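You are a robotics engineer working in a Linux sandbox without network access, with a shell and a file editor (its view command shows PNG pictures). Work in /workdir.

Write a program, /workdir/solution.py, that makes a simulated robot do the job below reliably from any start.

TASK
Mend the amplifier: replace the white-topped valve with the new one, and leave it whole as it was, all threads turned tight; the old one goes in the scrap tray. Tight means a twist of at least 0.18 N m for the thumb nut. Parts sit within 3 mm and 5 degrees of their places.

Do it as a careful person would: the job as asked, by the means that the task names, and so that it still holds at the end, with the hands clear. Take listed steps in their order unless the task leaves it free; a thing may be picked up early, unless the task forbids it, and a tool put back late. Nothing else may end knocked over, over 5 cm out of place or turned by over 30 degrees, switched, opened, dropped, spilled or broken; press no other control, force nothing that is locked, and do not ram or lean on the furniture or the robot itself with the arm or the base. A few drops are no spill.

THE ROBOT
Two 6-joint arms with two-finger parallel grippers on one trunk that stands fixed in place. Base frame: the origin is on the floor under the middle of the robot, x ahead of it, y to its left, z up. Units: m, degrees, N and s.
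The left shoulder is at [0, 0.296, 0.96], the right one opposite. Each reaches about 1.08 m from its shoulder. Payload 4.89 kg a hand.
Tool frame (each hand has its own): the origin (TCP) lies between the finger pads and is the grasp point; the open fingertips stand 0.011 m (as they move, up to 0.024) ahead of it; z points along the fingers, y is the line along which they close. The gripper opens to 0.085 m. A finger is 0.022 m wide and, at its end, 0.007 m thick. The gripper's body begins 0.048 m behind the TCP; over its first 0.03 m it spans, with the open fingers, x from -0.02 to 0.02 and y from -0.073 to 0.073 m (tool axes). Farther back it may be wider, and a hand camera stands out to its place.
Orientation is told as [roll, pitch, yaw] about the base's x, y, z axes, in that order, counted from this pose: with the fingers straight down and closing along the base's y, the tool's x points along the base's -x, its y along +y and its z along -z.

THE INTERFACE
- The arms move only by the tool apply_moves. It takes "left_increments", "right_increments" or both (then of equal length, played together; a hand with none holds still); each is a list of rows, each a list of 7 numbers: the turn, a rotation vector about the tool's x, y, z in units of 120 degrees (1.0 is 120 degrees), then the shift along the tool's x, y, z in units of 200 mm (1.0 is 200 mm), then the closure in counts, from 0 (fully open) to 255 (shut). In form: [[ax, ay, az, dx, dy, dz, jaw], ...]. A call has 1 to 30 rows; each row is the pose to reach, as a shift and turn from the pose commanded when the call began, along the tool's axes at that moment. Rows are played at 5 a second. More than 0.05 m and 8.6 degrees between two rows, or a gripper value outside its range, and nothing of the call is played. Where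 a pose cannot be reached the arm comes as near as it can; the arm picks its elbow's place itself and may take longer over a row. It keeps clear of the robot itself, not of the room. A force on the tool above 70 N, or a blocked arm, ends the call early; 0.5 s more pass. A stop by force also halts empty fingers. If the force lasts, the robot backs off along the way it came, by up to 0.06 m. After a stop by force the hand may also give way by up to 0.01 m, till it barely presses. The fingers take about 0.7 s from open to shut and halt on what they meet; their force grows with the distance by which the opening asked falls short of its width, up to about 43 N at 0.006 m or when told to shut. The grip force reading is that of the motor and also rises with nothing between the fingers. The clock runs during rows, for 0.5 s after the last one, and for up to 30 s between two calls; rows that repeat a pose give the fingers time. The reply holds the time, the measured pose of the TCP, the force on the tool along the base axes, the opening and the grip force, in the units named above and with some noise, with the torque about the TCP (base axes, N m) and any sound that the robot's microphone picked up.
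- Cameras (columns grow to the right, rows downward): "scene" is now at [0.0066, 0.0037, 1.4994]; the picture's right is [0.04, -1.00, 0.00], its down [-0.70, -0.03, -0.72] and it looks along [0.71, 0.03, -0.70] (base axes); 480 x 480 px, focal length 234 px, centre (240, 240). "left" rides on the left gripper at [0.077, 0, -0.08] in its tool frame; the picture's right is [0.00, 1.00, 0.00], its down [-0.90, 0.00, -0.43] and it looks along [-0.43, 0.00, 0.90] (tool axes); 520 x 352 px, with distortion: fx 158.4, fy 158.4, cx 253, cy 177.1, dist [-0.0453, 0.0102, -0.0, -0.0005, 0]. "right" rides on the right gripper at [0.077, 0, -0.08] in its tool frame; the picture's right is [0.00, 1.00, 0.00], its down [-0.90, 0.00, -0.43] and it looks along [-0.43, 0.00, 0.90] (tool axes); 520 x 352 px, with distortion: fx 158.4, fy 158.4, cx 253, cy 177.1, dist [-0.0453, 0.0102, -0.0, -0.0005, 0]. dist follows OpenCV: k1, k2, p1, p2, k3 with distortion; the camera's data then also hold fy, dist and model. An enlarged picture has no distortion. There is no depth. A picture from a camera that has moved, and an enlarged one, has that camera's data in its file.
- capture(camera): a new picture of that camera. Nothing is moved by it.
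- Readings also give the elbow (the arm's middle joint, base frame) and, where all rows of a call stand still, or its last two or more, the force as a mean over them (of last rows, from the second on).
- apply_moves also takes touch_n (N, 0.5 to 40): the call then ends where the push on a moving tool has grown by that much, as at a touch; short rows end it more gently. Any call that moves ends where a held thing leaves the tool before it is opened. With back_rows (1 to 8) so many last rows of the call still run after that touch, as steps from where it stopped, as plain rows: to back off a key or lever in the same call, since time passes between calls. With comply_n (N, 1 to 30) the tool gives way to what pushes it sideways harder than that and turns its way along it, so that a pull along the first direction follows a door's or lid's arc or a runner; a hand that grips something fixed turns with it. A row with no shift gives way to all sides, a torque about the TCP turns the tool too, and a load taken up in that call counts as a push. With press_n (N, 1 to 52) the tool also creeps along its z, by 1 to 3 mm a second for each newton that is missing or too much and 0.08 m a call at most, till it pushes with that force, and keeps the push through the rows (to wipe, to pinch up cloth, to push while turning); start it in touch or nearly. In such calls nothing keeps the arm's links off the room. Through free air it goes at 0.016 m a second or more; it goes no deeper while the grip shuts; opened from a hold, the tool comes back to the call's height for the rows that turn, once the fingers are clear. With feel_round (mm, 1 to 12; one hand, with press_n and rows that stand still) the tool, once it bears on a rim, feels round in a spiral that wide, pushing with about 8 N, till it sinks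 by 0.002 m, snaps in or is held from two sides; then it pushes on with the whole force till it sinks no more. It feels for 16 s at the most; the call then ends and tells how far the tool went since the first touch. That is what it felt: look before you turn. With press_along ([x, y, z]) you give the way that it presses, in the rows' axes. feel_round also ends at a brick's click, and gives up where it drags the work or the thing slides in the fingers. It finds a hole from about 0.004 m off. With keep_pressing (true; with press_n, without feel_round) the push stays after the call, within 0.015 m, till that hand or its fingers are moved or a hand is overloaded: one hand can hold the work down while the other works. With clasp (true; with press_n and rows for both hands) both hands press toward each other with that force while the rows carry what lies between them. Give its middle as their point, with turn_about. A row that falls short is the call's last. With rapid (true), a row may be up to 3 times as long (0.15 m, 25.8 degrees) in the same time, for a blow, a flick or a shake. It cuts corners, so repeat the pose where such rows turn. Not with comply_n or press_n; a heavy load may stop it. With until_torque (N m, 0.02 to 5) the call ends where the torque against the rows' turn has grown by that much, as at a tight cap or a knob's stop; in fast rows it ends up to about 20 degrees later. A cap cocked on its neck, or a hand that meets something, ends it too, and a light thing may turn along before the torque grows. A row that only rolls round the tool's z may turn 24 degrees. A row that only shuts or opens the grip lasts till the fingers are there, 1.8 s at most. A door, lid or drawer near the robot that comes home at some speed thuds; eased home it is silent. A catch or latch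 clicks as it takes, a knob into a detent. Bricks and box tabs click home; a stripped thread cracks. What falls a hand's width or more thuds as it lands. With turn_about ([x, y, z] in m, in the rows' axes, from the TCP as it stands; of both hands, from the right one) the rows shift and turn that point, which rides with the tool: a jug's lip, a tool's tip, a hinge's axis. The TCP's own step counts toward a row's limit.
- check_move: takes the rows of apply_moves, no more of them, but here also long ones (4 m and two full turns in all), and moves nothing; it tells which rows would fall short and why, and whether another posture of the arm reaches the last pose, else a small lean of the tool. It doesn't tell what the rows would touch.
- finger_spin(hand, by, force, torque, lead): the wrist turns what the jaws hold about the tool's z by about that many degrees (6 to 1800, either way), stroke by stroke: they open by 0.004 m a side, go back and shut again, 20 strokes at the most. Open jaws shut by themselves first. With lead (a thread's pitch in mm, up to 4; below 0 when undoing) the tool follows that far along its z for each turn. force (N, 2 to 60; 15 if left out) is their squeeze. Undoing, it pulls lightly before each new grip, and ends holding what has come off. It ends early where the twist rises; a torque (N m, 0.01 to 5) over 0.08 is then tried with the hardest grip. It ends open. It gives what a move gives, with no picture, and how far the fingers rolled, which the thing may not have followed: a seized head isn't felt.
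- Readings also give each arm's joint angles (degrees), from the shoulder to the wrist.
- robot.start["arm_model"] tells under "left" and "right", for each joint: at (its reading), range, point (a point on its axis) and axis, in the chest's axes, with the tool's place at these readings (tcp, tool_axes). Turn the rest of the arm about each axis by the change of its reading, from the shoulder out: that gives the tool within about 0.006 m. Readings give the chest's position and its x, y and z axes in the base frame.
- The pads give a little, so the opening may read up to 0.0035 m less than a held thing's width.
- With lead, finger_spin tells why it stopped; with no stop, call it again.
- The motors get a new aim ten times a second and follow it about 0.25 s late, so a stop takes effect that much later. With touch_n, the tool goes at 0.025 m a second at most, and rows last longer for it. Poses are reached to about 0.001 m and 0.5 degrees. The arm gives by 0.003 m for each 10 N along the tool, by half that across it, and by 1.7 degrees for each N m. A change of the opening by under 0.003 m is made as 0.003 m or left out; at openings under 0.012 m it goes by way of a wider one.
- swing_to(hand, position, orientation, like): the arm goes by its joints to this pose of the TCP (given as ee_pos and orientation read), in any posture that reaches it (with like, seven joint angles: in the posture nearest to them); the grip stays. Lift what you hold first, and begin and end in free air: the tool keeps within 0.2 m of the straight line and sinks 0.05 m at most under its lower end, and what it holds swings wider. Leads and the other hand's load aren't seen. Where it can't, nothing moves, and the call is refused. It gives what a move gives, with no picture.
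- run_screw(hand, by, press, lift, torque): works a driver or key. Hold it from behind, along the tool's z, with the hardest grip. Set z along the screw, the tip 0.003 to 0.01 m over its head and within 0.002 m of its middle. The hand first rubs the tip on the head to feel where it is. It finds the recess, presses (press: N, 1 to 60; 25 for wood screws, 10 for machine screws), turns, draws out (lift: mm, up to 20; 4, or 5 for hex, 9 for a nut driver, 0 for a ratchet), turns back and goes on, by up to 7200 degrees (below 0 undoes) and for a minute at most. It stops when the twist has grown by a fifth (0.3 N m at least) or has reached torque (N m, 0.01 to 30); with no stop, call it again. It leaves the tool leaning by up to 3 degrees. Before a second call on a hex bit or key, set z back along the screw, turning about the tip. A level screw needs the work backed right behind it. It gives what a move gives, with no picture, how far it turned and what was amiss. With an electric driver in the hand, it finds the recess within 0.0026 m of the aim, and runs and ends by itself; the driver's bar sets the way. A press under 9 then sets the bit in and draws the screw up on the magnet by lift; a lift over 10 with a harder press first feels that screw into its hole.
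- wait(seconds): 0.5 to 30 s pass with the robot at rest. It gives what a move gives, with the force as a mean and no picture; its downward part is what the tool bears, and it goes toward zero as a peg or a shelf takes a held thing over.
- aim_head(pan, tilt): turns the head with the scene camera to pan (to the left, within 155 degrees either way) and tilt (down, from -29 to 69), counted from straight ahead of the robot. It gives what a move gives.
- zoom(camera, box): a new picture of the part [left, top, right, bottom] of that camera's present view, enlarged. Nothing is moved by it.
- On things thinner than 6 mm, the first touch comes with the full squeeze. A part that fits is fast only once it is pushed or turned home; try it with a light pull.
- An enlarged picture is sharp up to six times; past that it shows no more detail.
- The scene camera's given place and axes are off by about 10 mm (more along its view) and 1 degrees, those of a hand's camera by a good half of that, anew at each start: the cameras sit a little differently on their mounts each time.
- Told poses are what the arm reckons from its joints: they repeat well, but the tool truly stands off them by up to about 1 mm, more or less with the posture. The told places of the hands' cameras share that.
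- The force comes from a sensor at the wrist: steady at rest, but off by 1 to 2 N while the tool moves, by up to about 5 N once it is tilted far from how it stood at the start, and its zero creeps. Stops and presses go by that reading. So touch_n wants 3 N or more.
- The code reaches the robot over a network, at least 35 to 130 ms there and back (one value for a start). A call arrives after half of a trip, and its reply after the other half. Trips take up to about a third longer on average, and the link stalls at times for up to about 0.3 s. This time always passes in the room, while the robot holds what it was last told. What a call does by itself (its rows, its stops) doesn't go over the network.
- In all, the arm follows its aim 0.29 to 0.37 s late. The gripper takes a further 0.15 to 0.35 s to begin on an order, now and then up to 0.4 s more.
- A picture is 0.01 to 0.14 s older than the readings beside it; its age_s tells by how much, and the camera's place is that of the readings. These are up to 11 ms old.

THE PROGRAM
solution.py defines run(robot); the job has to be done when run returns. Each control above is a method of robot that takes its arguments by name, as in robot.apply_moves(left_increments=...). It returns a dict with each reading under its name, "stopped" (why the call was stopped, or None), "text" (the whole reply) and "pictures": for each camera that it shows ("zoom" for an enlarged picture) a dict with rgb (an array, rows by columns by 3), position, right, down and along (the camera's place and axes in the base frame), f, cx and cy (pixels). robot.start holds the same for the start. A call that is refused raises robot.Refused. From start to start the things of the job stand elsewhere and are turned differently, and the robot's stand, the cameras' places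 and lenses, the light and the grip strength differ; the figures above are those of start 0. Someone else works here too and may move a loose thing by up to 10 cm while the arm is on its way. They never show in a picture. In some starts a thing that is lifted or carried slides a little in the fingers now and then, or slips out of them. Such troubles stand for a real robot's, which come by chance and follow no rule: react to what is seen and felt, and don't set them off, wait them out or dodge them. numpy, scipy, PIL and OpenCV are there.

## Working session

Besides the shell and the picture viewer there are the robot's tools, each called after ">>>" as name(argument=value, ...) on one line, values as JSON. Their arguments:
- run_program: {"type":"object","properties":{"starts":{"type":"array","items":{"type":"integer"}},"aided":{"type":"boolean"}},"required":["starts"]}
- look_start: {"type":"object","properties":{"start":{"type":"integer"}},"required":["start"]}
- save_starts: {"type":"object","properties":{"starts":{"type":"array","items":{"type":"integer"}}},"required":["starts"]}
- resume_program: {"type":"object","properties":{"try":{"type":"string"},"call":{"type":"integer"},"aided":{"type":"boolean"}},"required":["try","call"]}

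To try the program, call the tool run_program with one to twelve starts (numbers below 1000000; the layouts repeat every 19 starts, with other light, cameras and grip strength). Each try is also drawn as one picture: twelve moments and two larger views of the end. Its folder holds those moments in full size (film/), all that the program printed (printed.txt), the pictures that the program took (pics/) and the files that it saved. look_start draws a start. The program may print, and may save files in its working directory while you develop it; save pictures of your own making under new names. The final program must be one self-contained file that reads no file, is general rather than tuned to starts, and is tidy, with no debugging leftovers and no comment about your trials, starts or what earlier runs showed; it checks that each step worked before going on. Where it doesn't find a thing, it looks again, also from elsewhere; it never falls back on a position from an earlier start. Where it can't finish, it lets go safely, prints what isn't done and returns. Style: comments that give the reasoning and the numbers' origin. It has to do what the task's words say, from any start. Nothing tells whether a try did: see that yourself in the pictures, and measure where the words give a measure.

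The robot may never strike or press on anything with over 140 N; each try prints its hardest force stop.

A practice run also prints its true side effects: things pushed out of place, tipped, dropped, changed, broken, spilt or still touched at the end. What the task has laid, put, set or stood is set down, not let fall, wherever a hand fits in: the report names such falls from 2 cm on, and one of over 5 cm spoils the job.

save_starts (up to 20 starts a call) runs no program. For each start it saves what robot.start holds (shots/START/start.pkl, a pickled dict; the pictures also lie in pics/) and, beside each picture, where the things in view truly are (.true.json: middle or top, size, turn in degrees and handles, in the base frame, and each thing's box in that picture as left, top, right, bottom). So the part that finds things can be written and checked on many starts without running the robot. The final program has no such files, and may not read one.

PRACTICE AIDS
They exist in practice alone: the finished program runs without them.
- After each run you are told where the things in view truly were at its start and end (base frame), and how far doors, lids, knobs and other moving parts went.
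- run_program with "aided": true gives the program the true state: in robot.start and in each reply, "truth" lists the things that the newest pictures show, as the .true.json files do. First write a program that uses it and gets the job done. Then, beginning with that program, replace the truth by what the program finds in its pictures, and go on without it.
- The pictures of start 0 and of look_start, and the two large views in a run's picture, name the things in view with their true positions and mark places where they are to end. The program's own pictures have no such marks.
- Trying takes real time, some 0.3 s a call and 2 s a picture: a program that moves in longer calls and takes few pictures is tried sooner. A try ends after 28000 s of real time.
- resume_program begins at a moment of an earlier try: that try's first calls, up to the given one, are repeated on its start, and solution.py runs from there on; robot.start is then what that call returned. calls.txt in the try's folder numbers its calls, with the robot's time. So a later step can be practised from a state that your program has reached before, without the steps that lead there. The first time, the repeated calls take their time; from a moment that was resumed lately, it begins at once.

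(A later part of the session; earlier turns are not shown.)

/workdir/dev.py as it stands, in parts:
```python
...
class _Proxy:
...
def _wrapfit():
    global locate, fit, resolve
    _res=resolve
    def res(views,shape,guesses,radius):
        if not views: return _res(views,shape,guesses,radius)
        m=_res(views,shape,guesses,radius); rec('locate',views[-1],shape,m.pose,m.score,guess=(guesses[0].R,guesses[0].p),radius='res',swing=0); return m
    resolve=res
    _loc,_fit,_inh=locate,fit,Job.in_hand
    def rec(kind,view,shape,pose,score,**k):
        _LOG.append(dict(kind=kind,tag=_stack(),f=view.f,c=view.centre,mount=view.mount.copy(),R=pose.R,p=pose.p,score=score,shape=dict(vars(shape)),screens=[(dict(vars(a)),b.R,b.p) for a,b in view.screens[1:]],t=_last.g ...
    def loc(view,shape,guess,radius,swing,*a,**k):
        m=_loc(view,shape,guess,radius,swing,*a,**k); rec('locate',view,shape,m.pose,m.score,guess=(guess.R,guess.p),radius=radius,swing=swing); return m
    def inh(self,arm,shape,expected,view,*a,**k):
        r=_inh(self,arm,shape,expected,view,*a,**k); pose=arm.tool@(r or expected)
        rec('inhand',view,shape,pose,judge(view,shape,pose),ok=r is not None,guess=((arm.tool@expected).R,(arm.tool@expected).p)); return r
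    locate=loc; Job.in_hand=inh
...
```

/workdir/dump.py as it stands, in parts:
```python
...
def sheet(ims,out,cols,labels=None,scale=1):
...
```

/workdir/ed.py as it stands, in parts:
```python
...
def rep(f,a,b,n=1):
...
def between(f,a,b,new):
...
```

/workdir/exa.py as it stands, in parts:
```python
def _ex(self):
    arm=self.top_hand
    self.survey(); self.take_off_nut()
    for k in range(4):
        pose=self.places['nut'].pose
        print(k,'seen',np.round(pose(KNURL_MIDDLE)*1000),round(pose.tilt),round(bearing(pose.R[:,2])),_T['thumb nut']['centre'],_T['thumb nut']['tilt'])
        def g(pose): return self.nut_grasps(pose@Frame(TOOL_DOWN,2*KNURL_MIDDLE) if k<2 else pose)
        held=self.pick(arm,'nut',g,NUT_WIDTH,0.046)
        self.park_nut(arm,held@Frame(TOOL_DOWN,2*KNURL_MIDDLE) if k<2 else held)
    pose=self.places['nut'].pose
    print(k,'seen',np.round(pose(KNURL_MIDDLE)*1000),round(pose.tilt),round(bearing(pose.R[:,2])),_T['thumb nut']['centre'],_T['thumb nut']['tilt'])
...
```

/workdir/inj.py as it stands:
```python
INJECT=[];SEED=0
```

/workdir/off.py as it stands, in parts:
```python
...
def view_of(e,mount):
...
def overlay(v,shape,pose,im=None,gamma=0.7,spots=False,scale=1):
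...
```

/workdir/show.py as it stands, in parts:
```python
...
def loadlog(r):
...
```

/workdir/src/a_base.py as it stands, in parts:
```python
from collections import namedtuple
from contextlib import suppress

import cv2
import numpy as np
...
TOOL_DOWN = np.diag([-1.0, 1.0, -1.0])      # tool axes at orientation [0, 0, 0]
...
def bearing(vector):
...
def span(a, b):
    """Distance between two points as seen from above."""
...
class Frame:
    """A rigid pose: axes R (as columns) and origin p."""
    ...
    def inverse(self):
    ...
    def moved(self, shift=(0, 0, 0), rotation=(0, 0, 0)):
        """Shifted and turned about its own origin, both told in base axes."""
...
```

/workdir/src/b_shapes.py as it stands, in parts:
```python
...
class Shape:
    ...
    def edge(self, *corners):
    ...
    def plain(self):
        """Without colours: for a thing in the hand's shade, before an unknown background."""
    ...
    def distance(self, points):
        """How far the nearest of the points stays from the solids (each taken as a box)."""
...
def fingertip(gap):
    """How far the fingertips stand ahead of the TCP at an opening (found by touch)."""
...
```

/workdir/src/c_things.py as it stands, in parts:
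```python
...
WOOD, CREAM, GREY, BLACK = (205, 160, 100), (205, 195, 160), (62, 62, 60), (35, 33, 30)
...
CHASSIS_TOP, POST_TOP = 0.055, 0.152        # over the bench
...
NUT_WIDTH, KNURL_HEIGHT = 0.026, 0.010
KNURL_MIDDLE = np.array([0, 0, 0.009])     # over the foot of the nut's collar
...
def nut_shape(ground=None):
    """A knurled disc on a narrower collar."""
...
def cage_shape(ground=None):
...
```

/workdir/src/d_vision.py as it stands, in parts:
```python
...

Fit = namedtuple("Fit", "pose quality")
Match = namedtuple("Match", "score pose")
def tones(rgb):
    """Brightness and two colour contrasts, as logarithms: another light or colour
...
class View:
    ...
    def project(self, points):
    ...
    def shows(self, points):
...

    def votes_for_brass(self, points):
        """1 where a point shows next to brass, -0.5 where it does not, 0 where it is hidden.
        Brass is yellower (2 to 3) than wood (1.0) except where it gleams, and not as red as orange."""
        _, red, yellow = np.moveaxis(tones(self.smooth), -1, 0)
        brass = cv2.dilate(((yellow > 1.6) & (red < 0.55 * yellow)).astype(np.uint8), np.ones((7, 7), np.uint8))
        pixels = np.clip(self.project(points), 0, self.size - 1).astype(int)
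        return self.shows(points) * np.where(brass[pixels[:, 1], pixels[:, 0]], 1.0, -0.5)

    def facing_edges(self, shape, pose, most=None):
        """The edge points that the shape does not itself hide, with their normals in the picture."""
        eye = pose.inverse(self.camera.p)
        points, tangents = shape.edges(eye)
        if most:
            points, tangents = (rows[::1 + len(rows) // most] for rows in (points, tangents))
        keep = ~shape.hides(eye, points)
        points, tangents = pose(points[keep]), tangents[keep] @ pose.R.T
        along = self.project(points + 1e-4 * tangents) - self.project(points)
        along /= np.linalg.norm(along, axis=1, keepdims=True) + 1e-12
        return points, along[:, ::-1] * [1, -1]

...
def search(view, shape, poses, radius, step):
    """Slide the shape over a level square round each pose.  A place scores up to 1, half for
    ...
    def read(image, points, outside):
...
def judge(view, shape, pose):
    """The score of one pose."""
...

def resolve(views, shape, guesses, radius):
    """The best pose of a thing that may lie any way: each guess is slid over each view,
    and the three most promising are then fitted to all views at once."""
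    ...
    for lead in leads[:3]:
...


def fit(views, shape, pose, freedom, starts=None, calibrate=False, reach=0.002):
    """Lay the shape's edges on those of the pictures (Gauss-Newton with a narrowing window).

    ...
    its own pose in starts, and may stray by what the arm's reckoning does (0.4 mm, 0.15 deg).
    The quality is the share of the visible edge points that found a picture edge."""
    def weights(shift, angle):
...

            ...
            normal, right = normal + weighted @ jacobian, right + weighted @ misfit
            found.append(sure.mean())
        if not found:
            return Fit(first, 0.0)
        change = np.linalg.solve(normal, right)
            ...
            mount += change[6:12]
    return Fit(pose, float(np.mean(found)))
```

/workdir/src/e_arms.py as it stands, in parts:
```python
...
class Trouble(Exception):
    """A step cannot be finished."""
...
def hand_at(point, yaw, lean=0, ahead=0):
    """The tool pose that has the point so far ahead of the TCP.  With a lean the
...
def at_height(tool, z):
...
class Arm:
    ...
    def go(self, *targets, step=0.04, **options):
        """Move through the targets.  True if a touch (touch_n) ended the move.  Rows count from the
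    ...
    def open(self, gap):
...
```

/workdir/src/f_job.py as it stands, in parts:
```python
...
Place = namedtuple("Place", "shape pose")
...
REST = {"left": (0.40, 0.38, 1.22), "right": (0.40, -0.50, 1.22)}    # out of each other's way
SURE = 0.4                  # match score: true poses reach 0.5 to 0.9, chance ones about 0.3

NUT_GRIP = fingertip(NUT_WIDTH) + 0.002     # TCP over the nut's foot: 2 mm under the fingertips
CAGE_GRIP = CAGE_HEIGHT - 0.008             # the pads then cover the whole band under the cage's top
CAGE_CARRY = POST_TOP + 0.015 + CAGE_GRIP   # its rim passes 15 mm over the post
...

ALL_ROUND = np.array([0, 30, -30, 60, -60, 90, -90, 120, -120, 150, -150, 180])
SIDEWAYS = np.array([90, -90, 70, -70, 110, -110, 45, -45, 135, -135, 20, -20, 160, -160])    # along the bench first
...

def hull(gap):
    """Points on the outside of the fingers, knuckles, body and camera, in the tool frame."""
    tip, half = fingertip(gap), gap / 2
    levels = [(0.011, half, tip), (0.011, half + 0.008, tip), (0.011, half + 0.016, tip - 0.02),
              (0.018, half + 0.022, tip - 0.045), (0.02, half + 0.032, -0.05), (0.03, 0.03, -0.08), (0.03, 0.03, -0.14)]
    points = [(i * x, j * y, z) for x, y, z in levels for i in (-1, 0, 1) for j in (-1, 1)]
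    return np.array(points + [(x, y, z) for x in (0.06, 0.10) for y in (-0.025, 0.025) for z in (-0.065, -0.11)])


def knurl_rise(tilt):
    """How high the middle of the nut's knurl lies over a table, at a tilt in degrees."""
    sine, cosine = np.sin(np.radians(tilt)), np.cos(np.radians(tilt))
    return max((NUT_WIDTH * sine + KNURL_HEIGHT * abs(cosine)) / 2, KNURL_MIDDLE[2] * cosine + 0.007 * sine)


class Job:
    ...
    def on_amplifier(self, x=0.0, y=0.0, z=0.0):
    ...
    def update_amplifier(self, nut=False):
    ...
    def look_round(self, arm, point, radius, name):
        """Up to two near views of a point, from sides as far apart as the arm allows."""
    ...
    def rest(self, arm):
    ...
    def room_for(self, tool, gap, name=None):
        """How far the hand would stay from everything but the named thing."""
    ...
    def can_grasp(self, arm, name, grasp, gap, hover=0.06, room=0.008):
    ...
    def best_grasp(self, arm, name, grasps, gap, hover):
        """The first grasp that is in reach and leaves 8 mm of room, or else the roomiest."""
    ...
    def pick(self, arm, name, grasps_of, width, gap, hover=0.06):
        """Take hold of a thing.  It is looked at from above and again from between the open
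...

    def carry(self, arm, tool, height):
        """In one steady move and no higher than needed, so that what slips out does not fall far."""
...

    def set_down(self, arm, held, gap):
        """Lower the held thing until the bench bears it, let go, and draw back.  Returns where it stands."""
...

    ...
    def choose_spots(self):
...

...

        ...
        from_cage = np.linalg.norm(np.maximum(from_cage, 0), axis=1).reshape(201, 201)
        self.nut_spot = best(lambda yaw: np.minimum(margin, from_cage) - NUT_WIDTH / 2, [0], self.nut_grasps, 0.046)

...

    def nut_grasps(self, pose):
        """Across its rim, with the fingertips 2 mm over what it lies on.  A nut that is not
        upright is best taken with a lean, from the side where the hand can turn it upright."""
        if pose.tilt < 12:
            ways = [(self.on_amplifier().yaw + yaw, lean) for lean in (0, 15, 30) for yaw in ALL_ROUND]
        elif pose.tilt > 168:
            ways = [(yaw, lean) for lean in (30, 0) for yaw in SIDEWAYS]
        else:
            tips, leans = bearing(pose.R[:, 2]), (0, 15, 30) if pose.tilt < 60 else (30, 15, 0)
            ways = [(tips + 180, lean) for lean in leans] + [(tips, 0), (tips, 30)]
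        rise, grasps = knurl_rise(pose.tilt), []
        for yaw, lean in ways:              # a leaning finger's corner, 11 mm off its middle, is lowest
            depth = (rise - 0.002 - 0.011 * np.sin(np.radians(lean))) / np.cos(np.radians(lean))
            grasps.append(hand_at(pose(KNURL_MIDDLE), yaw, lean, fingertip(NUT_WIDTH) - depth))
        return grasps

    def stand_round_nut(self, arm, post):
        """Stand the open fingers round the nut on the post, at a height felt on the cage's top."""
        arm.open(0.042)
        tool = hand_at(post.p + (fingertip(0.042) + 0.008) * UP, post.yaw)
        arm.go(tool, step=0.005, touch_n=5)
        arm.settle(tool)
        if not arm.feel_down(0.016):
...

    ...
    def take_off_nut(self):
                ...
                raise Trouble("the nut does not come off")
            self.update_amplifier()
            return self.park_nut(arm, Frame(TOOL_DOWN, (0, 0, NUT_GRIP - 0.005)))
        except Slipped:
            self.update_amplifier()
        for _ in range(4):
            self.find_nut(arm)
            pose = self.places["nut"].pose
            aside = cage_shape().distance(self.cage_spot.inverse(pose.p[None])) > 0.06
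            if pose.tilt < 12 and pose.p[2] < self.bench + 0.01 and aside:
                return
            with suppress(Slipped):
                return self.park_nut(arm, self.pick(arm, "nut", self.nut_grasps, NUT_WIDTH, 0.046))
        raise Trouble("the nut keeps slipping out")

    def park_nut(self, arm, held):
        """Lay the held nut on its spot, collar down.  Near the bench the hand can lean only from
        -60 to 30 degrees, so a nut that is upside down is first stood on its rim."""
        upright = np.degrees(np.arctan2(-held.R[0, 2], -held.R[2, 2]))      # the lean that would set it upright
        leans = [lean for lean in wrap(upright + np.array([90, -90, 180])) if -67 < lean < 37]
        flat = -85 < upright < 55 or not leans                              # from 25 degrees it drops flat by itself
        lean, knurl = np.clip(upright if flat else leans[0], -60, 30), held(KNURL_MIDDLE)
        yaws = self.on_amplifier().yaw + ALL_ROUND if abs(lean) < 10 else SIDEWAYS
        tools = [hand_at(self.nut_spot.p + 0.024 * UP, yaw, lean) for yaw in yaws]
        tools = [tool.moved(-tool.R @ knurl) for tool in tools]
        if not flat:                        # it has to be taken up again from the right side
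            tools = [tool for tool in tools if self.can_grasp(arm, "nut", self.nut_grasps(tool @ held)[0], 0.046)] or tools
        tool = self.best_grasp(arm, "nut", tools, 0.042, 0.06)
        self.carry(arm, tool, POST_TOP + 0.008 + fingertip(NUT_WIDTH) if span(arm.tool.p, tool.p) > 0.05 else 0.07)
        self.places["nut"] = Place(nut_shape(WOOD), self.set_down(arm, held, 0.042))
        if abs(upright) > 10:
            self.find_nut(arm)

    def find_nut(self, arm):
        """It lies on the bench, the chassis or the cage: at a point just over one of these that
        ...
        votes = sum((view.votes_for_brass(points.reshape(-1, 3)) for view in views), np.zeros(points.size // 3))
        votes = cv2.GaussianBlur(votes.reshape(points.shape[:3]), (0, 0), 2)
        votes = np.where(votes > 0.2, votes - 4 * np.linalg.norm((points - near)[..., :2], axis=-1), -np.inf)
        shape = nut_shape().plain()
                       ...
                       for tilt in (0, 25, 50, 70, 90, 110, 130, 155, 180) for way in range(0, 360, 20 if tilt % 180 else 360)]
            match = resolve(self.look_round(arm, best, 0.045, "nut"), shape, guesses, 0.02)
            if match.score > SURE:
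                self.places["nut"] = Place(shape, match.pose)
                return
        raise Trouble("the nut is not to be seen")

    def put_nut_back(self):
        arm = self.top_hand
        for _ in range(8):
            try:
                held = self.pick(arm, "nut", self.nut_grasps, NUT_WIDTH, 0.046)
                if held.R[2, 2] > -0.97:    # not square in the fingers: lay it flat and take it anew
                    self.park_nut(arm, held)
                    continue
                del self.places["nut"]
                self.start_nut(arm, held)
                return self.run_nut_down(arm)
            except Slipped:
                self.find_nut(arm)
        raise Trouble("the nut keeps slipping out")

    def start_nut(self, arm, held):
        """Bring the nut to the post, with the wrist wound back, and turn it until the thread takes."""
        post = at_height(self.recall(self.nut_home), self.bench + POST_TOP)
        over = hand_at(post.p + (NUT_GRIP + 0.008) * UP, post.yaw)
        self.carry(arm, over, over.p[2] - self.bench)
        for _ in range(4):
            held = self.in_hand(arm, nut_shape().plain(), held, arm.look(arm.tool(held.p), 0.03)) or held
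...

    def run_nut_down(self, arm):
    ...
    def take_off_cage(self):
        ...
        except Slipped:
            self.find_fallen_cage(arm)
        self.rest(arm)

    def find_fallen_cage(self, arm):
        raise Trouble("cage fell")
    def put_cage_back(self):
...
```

View /workdir/v/a.png

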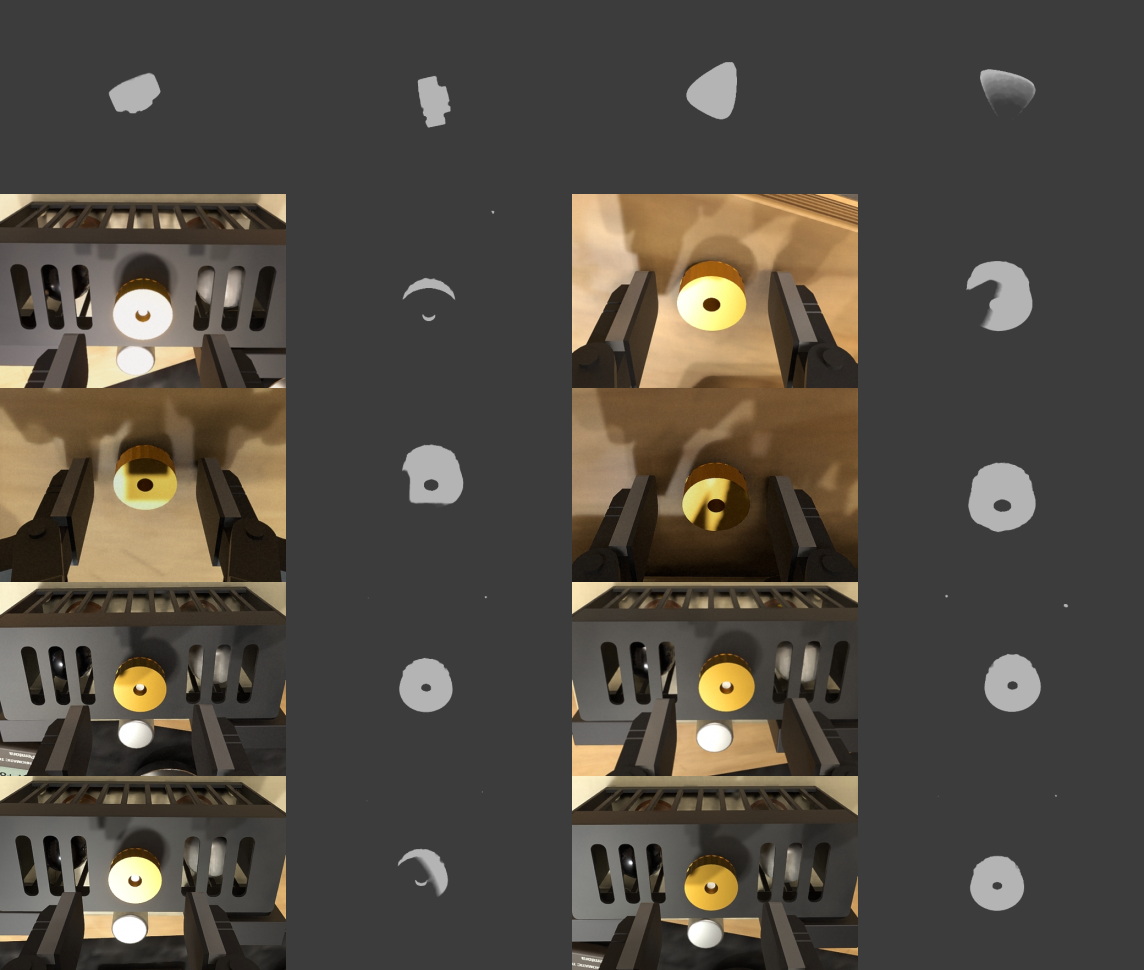

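```bash
cd /workdir && cat > p1.py <<'E'
from ed import *
between('d_vision.py','    def votes_for_brass','    def facing_edges','''    def brass(self):
        """How much each pixel looks like brass (0 to 1): its yellow exceeds its red by 0.8 or
        more, where wood's does by 0.55 at most.  The gleaming stripes of a knurl are filled in."""
        _, red, yellow = np.moveaxis(tones(self.smooth), -1, 0)
        mask = np.clip((yellow - red - 0.65) / 0.25, 0, 1) * (red < 0.57 * yellow)     # redder is orange paint
        return cv2.morphologyEx(mask, cv2.MORPH_CLOSE, cv2.getStructuringElement(cv2.MORPH_ELLIPSE, (11, 11)))

    def only_brass(self):
        """The same view with brass light and all else dark."""
        view = copy(self)
        view.rgb = view.smooth = np.repeat(60 + 120 * self.brass()[..., None], 3, -1)
        view.maps = {}
        return view

    def votes_for_brass(self, points):
        """1 where a point shows next to brass, -0.5 where it does not, 0 where it is hidden."""
        pixels = np.clip(self.project(points), 0, self.size - 1).astype(int)
        near = cv2.dilate(self.brass(), np.ones((5, 5), np.uint8))
        return self.shows(points) * (1.5 * near[pixels[:, 1], pixels[:, 0]] - 0.5)

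''')
rep('a_base.py','from contextlib import suppress\n','from contextlib import suppress\nfrom copy import copy\n')
rep('d_vision.py','"pose quality")','"pose quality points")')
rep('d_vision.py','found.append(sure.mean())','found += sure.tolist()')
rep('d_vision.py','Fit(first, 0.0)','Fit(first, 0.0, 0)')
rep('d_vision.py','Fit(pose, float(np.mean(found)))','Fit(pose, float(np.mean(found)), len(found))')
between('d_vision.py','def resolve','def fit','''def resolve(views, shape, guesses, radius, masks=()):
    """The best fit of a thing that may lie any way.  Each guess is slid over each view (and over
    masks made from the views); those that score best, at one place in all, are fitted to all."""
    fits = [Fit(guesses[0], 0.0, 0)]
    for pictures in filter(None, (views, masks)):
        leads = [[search(view, shape, [guess], radius, shape.grain / 2) for view in pictures] for guess in guesses]
        leads = [[matches[0] for matches in lead] for lead in leads if all(lead)]
        leads.sort(key=lambda lead: span(lead[0].pose.p, lead[-1].pose.p) / (12 * shape.grain) - sum(m.score for m in lead))
        for lead in leads[:15]:
            starts = [match.pose for match in lead]
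            pose = fit(pictures, shape, starts[0], (1.5 * shape.grain, 15), starts, reach=shape.grain / 2).pose
            fits.append(fit(views, shape, pose, (0.002, 5), reach=0.0008))
    return max(fits, key=lambda found: (found.quality - 0.45) * found.points)      # 0.45 is met by chance


''')
rep('f_job.py','''        votes = cv2.GaussianBlur(votes.reshape(points.shape[:3]), (0, 0), 2)
''','''        votes = votes.reshape(points.shape[:3])
        votes = cv2.GaussianBlur(votes, (0, 0), 2) - cv2.GaussianBlur(np.maximum(votes, 0), (0, 0), 8)    # small patches
''')
rep('f_job.py','''            match = resolve(self.look_round(arm, best, 0.045, "nut"), shape, guesses, 0.02)
            if match.score > SURE:
                self.places["nut"] = Place(shape, match.pose)
''','''            views = self.look_round(arm, best, 0.045, "nut")
            found = resolve(views, shape, guesses, 0.02, [view.only_brass() for view in views])
            if found.quality > FITS:
                self.places["nut"] = Place(shape, found.pose)
''')
rep('f_job.py','''chance ones about 0.3
''','''chance ones about 0.3
FITS = 0.55                 # share of edges that fit: true poses reach 0.7 to 0.9, chance ones 0.45
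''')
E
python3 p1.py && python3 - <<'E'
s=open('/workdir/dev.py').read()
i=s.index('    def res(views'); j=s.index('    resolve=res')
s=s[:i]+'''    def res(views,shape,guesses,radius,*a):
        m=_res(views,shape,guesses,radius,*a)
        if views: rec('locate',views[-1],shape,m.pose,m.quality,guess=(guesses[0].R,guesses[0].p),radius='res',swing=0)
        return m
'''+s[j:]
open('/workdir/dev.py','w').write(s)
E
python3 build.py inj.py dev.py exa.py
```

```text
1602 lines
```

>>> run_program(starts=[2], aided=true)

```text
start 2: the program ran to its end; ended at 189 s after 108 calls; force stops 0; side effects: none; picture: runs/026_start2/film.png
truly, at the start (base frame, m): guitar amplifier middle [0.637, -0.14, 0.926], turned -78.0 degrees; valve cage middle [0.617, -0.145, 0.948], turned -78.0 degrees; brown output valve middle [0.626, -0.187, 0.934], turned -78.0 degrees; new valve middle [0.78, 0.091, 0.904], turned -94.0 degrees; thumb nut middle [0.617, -0.145, 0.998], turned -78.0 degrees; white-topped valve middle [0.608, -0.103, 0.937], turned -78.0 degrees; scrap top [0.677, 0.293, 0.854], turned -120.0 degrees
truly, at the end (base frame, m): guitar amplifier middle [0.637, -0.14, 0.926], turned -78.0 degrees; valve cage middle [0.616, -0.144, 0.948], turned -78.0 degrees; brown output valve middle [0.626, -0.187, 0.934], turned -78.0 degrees; new valve middle [0.78, 0.091, 0.904], turned -94.0 degrees; thumb nut middle [0.665, -0.244, 0.912], turned 116.0 degrees; white-topped valve middle [0.608, -0.103, 0.937], turned -78.0 degrees; scrap top [0.677, 0.293, 0.854], turned -120.0 degrees; guitar pick middle [0.859, -0.275, 0.857], turned -70.0 degrees; guitar pick middle [0.889, -0.306, 0.857], turned -30.0 degrees; guitar tuner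 middle [0.9, -0.18, 0.865], turned -90.0 degrees; wire offcut middle [0.894, 0.02, 0.867], turned -90.0 degrees; valve holder middle [0.78, 0.091, 0.861], turned -94.0 degrees; wire offcut middle [0.905, 0.02, 0.867], turned -80.0 degrees; offcut dish middle [0.905, 0.02, 0.871], turned -90.0 degrees; wire offcut middle [0.916, 0.02, 0.867], turned -70.0 degrees
truly, parts that move: tuner power key slides from 0 (shut) to 2 (open) mm: -0 at the start, -0 to -0 on the way, -0 at the end
131.8 take_off_nut/park_nut/carry ['stopped in row 12 (right hand): the held thing left the tool; the commanded']
Stopped, because the nut could not be gripped. Not done: ex.
time 188.9
```

```bash
cd /workdir && python3 show.py 026_start2 all 80 125 | cut -c1-180
```

```text
80 126.9 take_off_nut r n14 [616.9 -144.8 1018.4] [0.1 0.0 168.5] F[0.8 0.6 -0.4] Tz-0.02 g24.4/18   
81 128.8 is_threaded r n6 [616.6 -145.0 1028.5] [0.1 0.0 168.5] F[0.3 0.3 -1.2] Tz-0.03 g24.4/18 {'touch_n': 4}  
82 131.8 park_nut/carry r n29 [675.0 -243.2 1034.2] [0.0 0.1 97.8] F[0.1 0.2 -0.3] Tz-0.02 g16.8/0  STOP ['stopped in row 12 (right hand): the held thing left the tool; the command
83 133.2 find_nut r n1 [675.1 -243.3 1034.1] [0.0 0.1 97.8] F[0.3 0.5 -0.4] Tz-0.02 g41.9/0   
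84 136.3 find_nut/overlook/travel r n12 [645.7 -249.4 1099.2] [0.1 -0.2 12.2] F[1.0 0.4 -1.0] Tz-0.03 g41.9/0   
86 138.0 find_nut/overlook/travel r n4 [724.9 -129.2 1098.6] [-0.1 0.0 12.3] F[0.9 -0.3 -0.4] Tz-0.02 g41.9/0   
88 140.2 find_nut/overlook/travel r n7 [725.5 -370.1 1099.3] [0.1 -0.1 12.3] F[-0.1 0.4 -0.5] Tz-0.03 g41.9/0   
90 143.6 find_nut/look_round/travel r n6 [667.6 -242.5 1058.6] [0.1 0.2 56.1] F[0.3 -0.3 0.1] Tz-0.01 g41.9/0   
92 146.7 find_nut/look_round/travel r n11 [667.2 -243.4 1059.5] [0.0 0.3 -23.7] F[0.1 -0.4 -0.3] Tz-0.01 g41.9/0   
94 146.7 take_off_nut/find_nut LOC r rres s=0.78 d[-3.1 -1.0 -3.1] -179.9 tilt0.3 thumb nu err[-1.1 -0.2 -10.9] -25.9 tt180
95 152.5 pick r n1 [667.2 -243.4 1059.5] [0.0 0.3 -23.6] F[0.4 0.0 -0.5] Tz-0.02 g45.9/0   
96 154.1 pick/approach r n4 [664.1 -244.4 988.0] [0.0 0.0 -18.0] F[0.6 -0.4 0.1] Tz-0.01 g45.9/0   
98 154.1 take_off_nut/pick/watch/see LOC r r0.015 s=0.47 d[-0.2 -0.1 0.3] 0.0 tilt0.3 thumb nu err[-1.3 -0.3 -10.6] -25.9 tt180
99 155.2 pick r n1 [663.0 -244.6 977.8] [0.1 -0.1 -18.0] F[0.2 -0.3 0.0] Tz-0.02 g45.9/0   
100 156.8 pick r n10 [664.7 -244.3 964.0] [0.1 0.0 -17.5] F[0.4 -0.5 -0.7] Tz-0.02 g45.9/0 {'touch_n': 5} STOP 
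101 158.6 pick r n5 [663.6 -244.2 1024.2] [0.1 -0.1 -17.5] F[0.2 0.1 -0.9] Tz-0.03 g45.9/0   
102 159.7 pick/approach r n2 [664.0 -244.3 988.4] [-0.4 -0.1 -17.9] F[0.4 0.0 0.1] Tz-0.01 g45.9/0   
104 159.7 take_off_nut/pick/watch/see LOC r r0.015 s=0.48 d[0.2 -0.1 -0.0] 0.0 tilt0.3 thumb nu err[-1.1 -0.3 -10.7] -25.9 tt180
105 160.8 pick r n1 [663.9 -244.1 978.0] [0.2 0.1 -17.9] F[0.1 0.2 0.4] Tz-0.01 g45.9/0   
106 162.8 pick r n10 [664.0 -244.4 956.1] [0.1 0.2 -17.9] F[0.2 0.0 -0.9] Tz-0.04 g45.9/0 {'touch_n': 5} STOP 
107 164.5 pick r n5 [663.4 -244.5 1016.4] [0.2 0.1 -17.9] F[0.1 0.3 -0.8] Tz-0.03 g45.9/0   
108 165.7 pick/approach r n2 [664.3 -244.0 987.7] [-0.4 0.0 -17.4] F[0.3 0.4 0.1] Tz0.0 g45.9/0   
110 165.7 take_off_nut/pick/watch/see LOC r r0.015 s=0.48 d[-0.1 0.3 -0.1] 0.0 tilt0.3 thumb nu err[-1.2 -0.0 -10.7] -25.9 tt180
111 166.8 pick r n1 [663.9 -244.0 978.1] [0.2 0.1 -17.9] F[0.3 0.0 -0.1] Tz0.0 g45.9/0   
112 168.6 pick r n11 [664.3 -244.4 962.6] [0.3 -0.3 -17.9] F[1.1 -0.2 -0.6] Tz-0.05 g45.9/0 {'touch_n': 5} STOP 
113 170.3 pick r n5 [663.3 -244.2 1022.6] [0.3 -0.3 -17.9] F[-0.2 0.4 -0.7] Tz-0.04 g45.9/0   
114 171.5 pick/approach r n2 [663.4 -244.3 987.8] [0.1 0.2 -17.9] F[-0.3 0.4 0.0] Tz0.0 g45.9/0   
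116 171.5 take_off_nut/pick/watch/see LOC r r0.015 s=0.48 d[0.1 0.0 0.0] 0.0 tilt0.3 thumb nu err[-1.1 -0.0 -10.7] -25.9 tt180
117 172.6 pick r n1 [664.3 -244.0 978.7] [-0.4 0.0 -17.9] F[0.1 0.2 0.0] Tz-0.01 g45.9/0   
118 175.0 pick r n11 [664.4 -244.3 948.3] [0.0 0.1 -17.5] F[2.3 -0.6 1.3] Tz-0.07 g45.9/0 {'touch_n': 5} STOP 
119 176.6 pick r n4 [663.7 -243.5 1008.9] [-0.1 -0.1 -17.4] F[0.1 0.0 -0.7] Tz-0.02 g45.9/0   
120 177.7 pick/approach r n2 [664.1 -244.4 988.1] [-0.1 0.0 -17.9] F[0.1 -0.1 0.2] Tz-0.01 g45.9/0   
122 177.7 take_off_nut/pick/watch/see LOC r r0.015 s=0.49 d[-0.5 -0.1 0.2] 0.0 tilt0.3 thumb nu err[-1.6 -0.1 -10.5] -25.9 tt180
123 178.8 pick r n1 [663.1 -244.4 977.8] [0.4 0.1 -17.9] F[0.1 -0.1 0.4] Tz-0.01 g45.9/0   
124 181.1 pick r n10 [664.5 -244.0 948.2] [0.0 0.1 -18.0] F[0.9 -0.7 0.4] Tz-0.04 g45.9/0 {'touch_n': 5} STOP 
```

```bash
cd /workdir && cat > t1.py <<'E'
exec(open('show.py').read().split("if __name__")[0])
A=loadlog('026_start2'); e=A[94]; mount=e['mount']
shape=nut_shape().plain(); views=[view_of(A[i],mount) for i in (91,93)]
p=Frame(e['R'],e['p']); q=p@Frame(TOOL_DOWN,2*KNURL_MIDDLE); ims=[]
for g in(p,q):
    f=fit(views,shape,g,(0.002,5),reach=0.0008); print(f.quality,f.points,f.pose(KNURL_MIDDLE),f.pose.tilt,[judge(v,shape,f.pose) for v in views])
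    ims+=[overlay(v,shape,f.pose,scale=3,gamma=1)[330:730,570:970] for v in views]
ims+=[A[91]['pic']['rgb'],A[97]['pic']['rgb']]
sheet(ims,'/workdir/v/a.png',3,['']*60,1)
E
python3 t1.py
```

```text
0.7759270714494523 167 [ 0.6639 -0.2441  0.91  ] 0.7847038302956509 [0.7476667165756226, 0.6503415107727051]
0.7298846273430896 246 [ 0.664  -0.2441  0.9096] 178.98081375295658 [0.6325112581253052, 0.5063319206237793]
```

View /workdir/v/a.png

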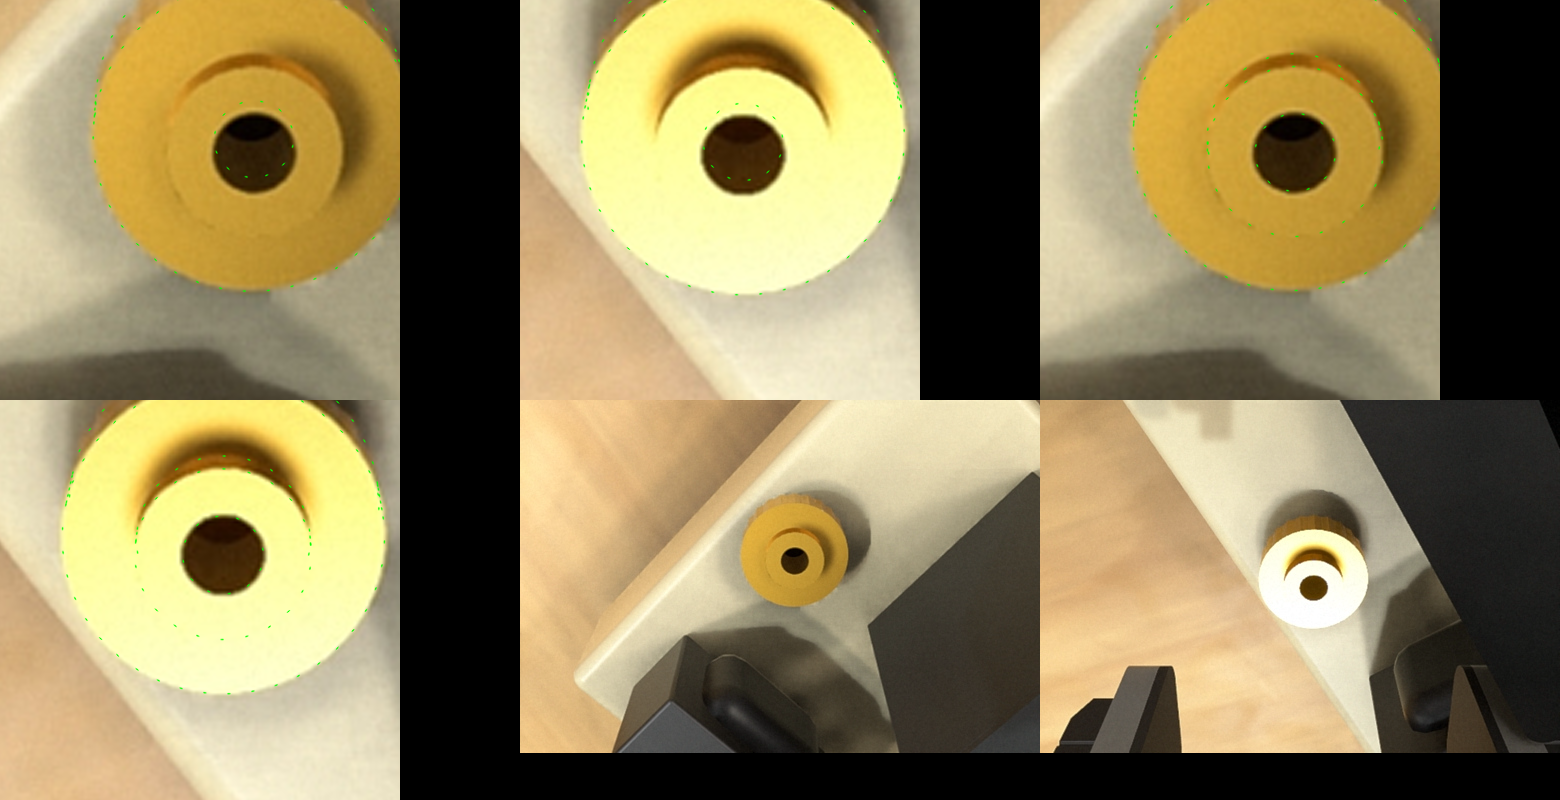

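```bash
cd /workdir && cat > p1.py <<'E'
from ed import *
rep('d_vision.py','''Fit = namedtuple("Fit", "pose quality points")
''','''Fit = namedtuple("Fit", "pose quality support")
''')
rep('d_vision.py','Fit(pose, float(np.mean(found)), len(found))','Fit(pose, float(np.mean(found)), sum(found) - 0.45 * len(found))')
rep('d_vision.py','Fit(first, 0.0, 0)','Fit(first, 0.0, -np.inf)')
rep('d_vision.py','Fit(guesses[0], 0.0, 0)','Fit(guesses[0], 0.0, -np.inf)')
rep('d_vision.py','''    The quality is the share of the visible edge points that found a picture edge."""''','''    The quality is the share of the visible edge points that found a picture edge; the
    support is how many more did so than would by chance (45 %)."""''')
between('d_vision.py','def resolve','def fit','''def resolve(views, shape, guesses, radius, masks=(), twins=()):
    """The best fit of a thing that may lie any way.  Each guess is slid over each view (and over
    masks made from the views); those that score best, at one place in all, are fitted to all.
    Twins turn the thing into poses with the same outline, which are tried as well."""
    def finish(pose):
        return fit(views, shape, pose, (0.002, 5), reach=0.0008)

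    fits = [Fit(guesses[0], 0.0, -np.inf)]
    for pictures in filter(None, (views, masks)):
        leads = [[search(view, shape, [guess], radius, shape.grain / 2) for view in pictures] for guess in guesses]
        leads = [[matches[0] for matches in lead] for lead in leads if all(lead)]
        leads.sort(key=lambda lead: span(lead[0].pose.p, lead[-1].pose.p) / (12 * shape.grain) - sum(m.score for m in lead))
        for lead in leads[:15]:
            starts = [match.pose for match in lead]
            fits.append(finish(fit(pictures, shape, starts[0], (1.5 * shape.grain, 15), starts, reach=shape.grain / 2).pose))
    best = max(fits, key=lambda found: found.support)
    return max([best] + [finish(best.pose @ twin) for twin in twins if views], key=lambda found: found.support)


''')
rep('f_job.py','[view.only_brass() for view in views])','[view.only_brass() for view in views], [Frame(TOOL_DOWN, 2 * KNURL_MIDDLE)])')
between('f_job.py','def hull','def knurl_rise','''def hull(gap):
    """Points on the outside of the fingers, links, body and camera, in the tool frame."""
    tip, half = fingertip(gap), gap / 2
    levels = np.array([(0.011, half, tip), (0.011, half + 0.008, tip), (0.011, half + 0.014, tip - 0.02),
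                       (0.014, half + 0.02, tip - 0.036), (0.02, half + 0.032, tip - 0.048),
                       (0.02, 0.07, -0.07), (0.038, 0.04, -0.09), (0.045, 0.045, -0.16)])
    levels = np.vstack([np.linspace(a, b, 3, endpoint=False) for a, b in zip(levels, levels[1:])])
    points = [(i * x, j * y, z) for x, y, z in levels for i in (-1, 0, 1) for j in (-1, 1)]
    points += [(i * x, j * y, z) for x, y, z in levels if z < tip - 0.04 for i in (-1, 1) for j in (-0.5, 0, 0.5)]
    return np.array(points + [(x, y, z) for x in (0.06, 0.10) for y in (-0.025, 0, 0.025) for z in (-0.065, -0.11)])


''')
between('f_job.py','    def nut_grasps','        rise, grasps','''    def nut_grasps(self, pose):
        """Across its rim, with the fingertips 2 mm over what it lies on.  A nut that is not
        upright is best taken with a lean, from the side where the hand can turn it upright."""
        if 12 < pose.tilt < 168:
            tips, leans = bearing(pose.R[:, 2]), (0, 15, 30, -15, -30) if pose.tilt < 60 else (30, 15, 0, -15, -30)
            ways = [(yaw, lean) for yaw in (tips + 180, tips) for lean in leans]
        else:
            ways = [(yaw, 30) for yaw in SIDEWAYS if pose.tilt > 90]
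            ways += [(self.on_amplifier().yaw + yaw, lean) for lean in (0, 15, -15, 30, -30) for yaw in ALL_ROUND]
''')
rep('f_job.py','0.011 * np.sin(np.radians(lean))','0.011 * np.sin(np.radians(abs(lean)))')
rep('f_job.py','ALL_ROUND = np.array([0, 30, -30, 60, -60, 90, -90, 120, -120, 150, -150, 180])','ALL_ROUND = np.array(sorted(range(-165, 181, 15), key=abs))')
rep('f_job.py','''CAGE_GRIP = ''','''NUT_OPEN = 0.038            # 6 mm of play on either side
CAGE_GRIP = ''')
rep('f_job.py','self.nut_grasps, 0.046)','self.nut_grasps, NUT_OPEN)')
between('f_job.py','''            self.update_amplifier()
            return self.park_nut''','    def park_nut','''            self.update_amplifier()
            self.park_nut(arm, Frame(TOOL_DOWN, (0, 0, NUT_GRIP - 0.005)))
        except Slipped:
            self.update_amplifier()
            self.find_nut(arm)
            self.put_nut_aside(arm)

    def nut_is_cornered(self, arm):
        """True if the cage leaves the fingers no room round a nut that fell beside it."""
        pose = self.places["nut"].pose
        return self.caged and not any(self.can_grasp(arm, "nut", grasp, NUT_OPEN, room=0.003) for grasp in self.nut_grasps(pose))

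    def put_nut_aside(self, arm):
        """Bring a fallen nut to its spot, unless it lies well where it is or has to wait for the cage to go."""
        for _ in range(5):
            pose = self.places["nut"].pose
            clear = cage_shape().distance(self.cage_spot.inverse(pose.p[None])) > 0.04
            if pose.tilt < 12 and pose.p[2] < self.bench + 0.01 and clear and self.room_for(hand_at(pose.p, 0), 0, "nut") > 0.01:
                return
            if self.nut_is_cornered(arm) and pose.p[2] < self.bench + CHASSIS_TOP + 0.03:
                return
            try:
                self.park_nut(arm, self.pick(arm, "nut", self.nut_grasps, NUT_WIDTH, NUT_OPEN))
            except Slipped:
                self.find_nut(arm)
        raise Trouble("the nut cannot be laid aside")

''')
rep('f_job.py','''self.nut_grasps(tool @ held)[0], 0.046)] or tools
        tool = self.best_grasp(arm, "nut", tools, 0.042, 0.06)
        self.carry(arm, tool, POST_TOP + 0.008 + fingertip(NUT_WIDTH) if span(arm.tool.p, tool.p) > 0.05 else 0.07)
        self.places["nut"] = Place(nut_shape(WOOD), self.set_down(arm, held, 0.042))
''','''self.nut_grasps(tool @ held)[0], NUT_OPEN)] or tools
        self.carry_nut(arm, self.best_grasp(arm, "nut", tools, NUT_OPEN, 0.06))
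        self.places["nut"] = Place(nut_shape(WOOD), self.set_down(arm, held, NUT_OPEN))
''')
rep('f_job.py','''    def find_nut(''','''    def carry_nut(self, arm, tool):
        """To and from the post it goes along the cage and over the chassis' end, not over the
        narrow gap before the transformers, from which no fingers could get it back."""
        ends = [self.on_amplifier().inverse(p) for p in (arm.tool.p, tool.p)]
        inner, outer = sorted(ends, key=lambda p: np.hypot(*p[:2]))
        via = [self.on_amplifier(0, np.copysign(0.135, outer[1])).p] * int(abs(inner[1]) < 0.12 < abs(outer[1]))
        self.carry(arm, tool, POST_TOP + 0.008 + fingertip(NUT_WIDTH) if span(*ends) > 0.05 else 0.07, via)

    def find_nut(''')
between('f_job.py','    def carry(','    def set_down','''    def carry(self, arm, tool, height, via=()):
        """In one steady move and no higher than needed, so that what slips out does not fall far.
        Corners are given twice, so that the arm, which lags, does not cut them."""
        first, last = (at_height(end, max(self.bench + height, arm.tool.p[2])) for end in (arm.tool, tool))
        between = [Frame(first.R if span(point, first.p) < span(point, last.p) else last.R, np.r_[point[:2], first.p[2]]) for point in via]
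        arm.go(first, first, *between, last, last, tool, step=0.025)

''')
between('f_job.py','    def put_nut_back','    def start_nut','''    def put_nut_back(self):
        arm = self.top_hand
        for _ in range(10):
            if self.nut_is_cornered(arm):
                self.take_off_cage()
                self.put_cage_back()
            try:
                held = self.pick(arm, "nut", self.nut_grasps, NUT_WIDTH, NUT_OPEN)
                if held.R[2, 2] > -0.98:    # not upright and square in the fingers: lay it so and take it anew
                    self.park_nut(arm, held)
                    continue
                del self.places["nut"]
                self.start_nut(arm, held)
                return self.run_nut_down(arm)
            except Slipped:
                self.find_nut(arm)
        raise Trouble("the nut keeps slipping out")

''')
rep('f_job.py','''        self.carry(arm, over, over.p[2] - self.bench)
''','''        self.carry_nut(arm, over)
''')
rep('f_job.py','''            self.find_fallen_cage(arm)
        self.rest(arm)
''','''            self.find_fallen_cage(arm)
        self.put_nut_aside(arm)
        self.rest(arm)
''')
E
python3 p1.py && sed -i 's/NUT_WIDTH,0.046/NUT_WIDTH,NUT_OPEN/' exa.py && python3 build.py inj.py dev.py exa.py
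```

```text
1636 lines
```

>>> run_program(starts=[2], aided=true)

```text
start 2: the program ran to its end; ended at 206 s after 111 calls; force stops 0; side effects: none; picture: runs/027_start2/film.png
truly, at the start (base frame, m): guitar amplifier middle [0.637, -0.14, 0.926], turned -78.0 degrees; valve cage middle [0.617, -0.145, 0.948], turned -78.0 degrees; brown output valve middle [0.626, -0.187, 0.934], turned -78.0 degrees; new valve middle [0.78, 0.091, 0.904], turned -94.0 degrees; thumb nut middle [0.617, -0.145, 0.998], turned -78.0 degrees; white-topped valve middle [0.608, -0.103, 0.937], turned -78.0 degrees; scrap top [0.677, 0.293, 0.854], turned -120.0 degrees
truly, at the end (base frame, m): guitar amplifier middle [0.637, -0.14, 0.926], turned -78.0 degrees; valve cage middle [0.617, -0.145, 0.948], turned -78.0 degrees; brown output valve middle [0.626, -0.187, 0.934], turned -78.0 degrees; new valve middle [0.78, 0.091, 0.904], turned -94.0 degrees; thumb nut middle [0.691, -0.318, 0.857], turned -162.0 degrees; white-topped valve middle [0.608, -0.103, 0.937], turned -78.0 degrees; scrap top [0.677, 0.293, 0.854], turned -120.0 degrees; guitar pick middle [0.859, -0.275, 0.857], turned -70.0 degrees; guitar pick middle [0.889, -0.306, 0.857], turned -30.0 degrees; tuner power key middle [0.886, -0.215, 0.875], slid to -0.0 (shut 0.0, open 0.002); guitar tuner middle [0.9, -0.18, 0.865], turned -90.0 degrees; electric guitar middle [1.026, -0.329, 0.883], turned -90.0 degrees
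truly, parts that move: tuner power key slides from 0 (shut) to 2 (open) mm: -0 at the start, -0 to -0 on the way, -0 at the end; low e string tuning key turns from -3600 (shut) to 1080 (open) degrees: 0 at the start, 0 to 0 on the way, 0 at the end
0 seen [ 746. -363.  858.] 0 0 [0.746, -0.363, 0.857] 0
190.8 pick ['stopped in row 1 (right hand): the held thing left the tool; the commanded ']
201.8 pick ['stopped in row 1 (right hand): the held thing left the tool; the commanded ']
Stopped, because the nut could not be gripped. Not done: ex.
time 205.5
```

```bash
cd /workdir && python3 show.py 027_start2 all 86 125 | cut -c1-170; python3 show.py 027_start2 pics 90 94 101 105
```

```text
86 143.5 park_nut/set_down r n1 [745.6 -363.0 873.7] [0.0 -0.1 12.3] F[0.5 0.0 0.6] Tz-0.02 g38.0/0   
87 145.1 park_nut/set_down r n4 [745.3 -362.9 933.7] [0.0 -0.1 12.3] F[0.7 0.5 -0.9] Tz-0.03 g38.3/0   
88 150.4 approach/travel r n22 [745.0 -407.0 933.5] [0.5 -30.1 89.6] F[-0.6 0.5 0.6] Tz-0.04 g38.0/0   
90 150.4 pick/watch/see LOC r r0.015 s=0.86 d[-0.7 0.3 1.1] 0.0 tilt0.0 thumb nu err[-1.0 0.3 0.2] 110.3 tt0
91 151.5 pick r n1 [745.6 -401.3 927.2] [-0.2 -30.1 89.9] F[-0.3 0.6 0.8] Tz-0.03 g38.0/0   
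92 154.5 pick r n11 [745.2 -376.9 882.5] [-0.2 -29.7 90.2] F[-0.6 0.6 0.9] Tz-0.06 g38.0/0 {'touch_n': 5}  
94 154.5 pick/see LOC r r0.008 s=0.00 d[0.0 0.0 0.0] 0.0 tilt0.0 thumb nu err[54.0 -14.7 0.2] 110.3 tt0
95 156.3 pick r n5 [744.6 -406.4 934.6] [-0.2 -29.7 90.2] F[-0.7 1.2 0.2] Tz-0.07 g38.3/0   
96 157.6 approach r n1 [745.5 -406.6 935.3] [-0.1 -29.9 90.2] F[-0.9 1.0 -0.2] Tz-0.09 g38.3/0   
98 157.6 pick/watch/see LOC r r0.015 s=0.03 d[-19.9 -17.2 0.0] 0.0 tilt0.0 thumb nu err[34.1 -31.9 0.2] 110.3 tt0
99 159.4 watch/find_nut r n1 [745.5 -406.7 935.1] [-0.1 -30.2 90.2] F[-0.5 0.9 0.1] Tz-0.06 g41.9/0   
100 163.7 watch/find_nut/overlook/travel r n18 [716.2 -412.2 1098.7] [-0.1 0.2 12.2] F[0.5 0.1 -1.1] Tz-0.02 g41.9/0   
102 165.4 watch/find_nut/overlook/travel r n4 [796.9 -292.5 1099.0] [-0.1 0.2 12.3] F[0.4 -0.3 -0.5] Tz-0.01 g42.2/0   
104 167.6 watch/find_nut/overlook/travel r n7 [795.4 -533.4 1098.9] [0.2 -0.2 12.3] F[0.3 -0.2 -0.1] Tz-0.01 g42.2/0   
106 170.8 watch/find_nut/look_round/travel r n6 [690.3 -346.8 1058.3] [-0.3 0.0 46.6] F[0.4 -0.4 0.2] Tz-0.02 g41.9/0   
108 173.8 watch/find_nut/look_round/travel r n11 [689.8 -346.3 1059.1] [0.0 0.0 -33.5] F[0.2 0.0 -0.2] Tz-0.03 g42.2/0   
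110 173.8 pick/watch/find_nut LOC r rres s=0.85 d[1.5 -1.7 -0.5] 20.2 tilt1.1 thumb nu err[-0.0 -0.3 -1.4] 118.2 tt0
111 179.3 pick r n1 [689.6 -346.3 1059.1] [0.0 0.1 -33.5] F[0.0 -0.2 -0.1] Tz-0.03 g38.3/0   
112 184.9 approach/travel r n24 [690.1 -392.5 933.4] [0.3 -30.0 89.8] F[-0.6 0.8 0.8] Tz-0.05 g38.3/0   
114 184.9 pick/watch/see LOC r r0.015 s=0.74 d[-0.0 0.9 1.4] -0.0 tilt1.1 thumb nu err[-0.1 0.6 -0.0] 118.2 tt0
115 186.0 pick r n1 [690.8 -385.6 926.2] [-0.3 -29.9 90.2] F[-0.4 0.8 0.6] Tz-0.05 g38.0/0   
116 189.0 pick r n11 [690.9 -360.8 882.8] [0.2 -29.9 89.9] F[-0.8 0.6 1.4] Tz-0.06 g38.0/0 {'touch_n': 5}  
118 189.0 pick/see LOC r r0.008 s=0.72 d[0.1 -0.1 0.3] -0.0 tilt1.1 thumb nu err[0.1 0.5 0.3] 118.2 tt0
119 190.8 pick r n1 [691.2 -360.8 882.0] [0.1 -30.3 90.0] F[-1.0 0.9 1.0] Tz-0.09 g7.3/0  STOP ['stopped in row 1 (right hand): the held thing left the tool; the commande
120 192.2 pick r n1 [691.3 -360.9 881.7] [0.1 -30.4 90.0] F[-0.7 0.7 0.5] Tz-0.06 g38.0/0   
121 193.7 pick r n4 [691.2 -391.0 933.7] [0.1 -30.4 89.9] F[-0.7 1.2 -0.2] Tz-0.08 g38.0/0   
122 194.8 approach r n1 [691.3 -391.1 934.7] [0.1 -29.9 89.9] F[-0.7 1.3 -0.2] Tz-0.08 g38.0/0   
124 194.8 pick/watch/see LOC r r0.015 s=0.73 d[-0.1 15.8 -0.3] -0.0 tilt1.1 thumb nu err[0.0 0.3 -0.1] 112.2 tt0
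```

```bash
cd /workdir && cat > p1.py <<'E'
from ed import *
between('f_job.py','        rise, grasps = knurl_rise','    def stand_round_nut','''        rise, grasps = knurl_rise(pose.tilt), []
        for yaw, lean in ways:
            # A leaning pad's corner, 11 mm off its middle, is lowest.  It is brought up to 6 mm
            # nearer to a flat nut's middle, or else the pads' ends would squeeze the nut out.
            sine, cosine = np.sin(np.radians(lean)), np.cos(np.radians(lean))
            aside = 0.012 * sine * abs(pose.R[2, 2])
            depth = (rise - 0.0015 - (0.011 - abs(aside)) * abs(sine)) / cosine
            tool = hand_at(pose(KNURL_MIDDLE), yaw, lean, fingertip(NUT_WIDTH) - depth)
            grasps.append(tool.moved(-aside * tool.R[:, 0]))
        return grasps

''')
rep('f_job.py','with the fingertips 2 mm over what','with the fingertips 1.5 mm over what')
E
python3 p1.py && python3 build.py inj.py dev.py exa.py
```

```text
1641 lines
```

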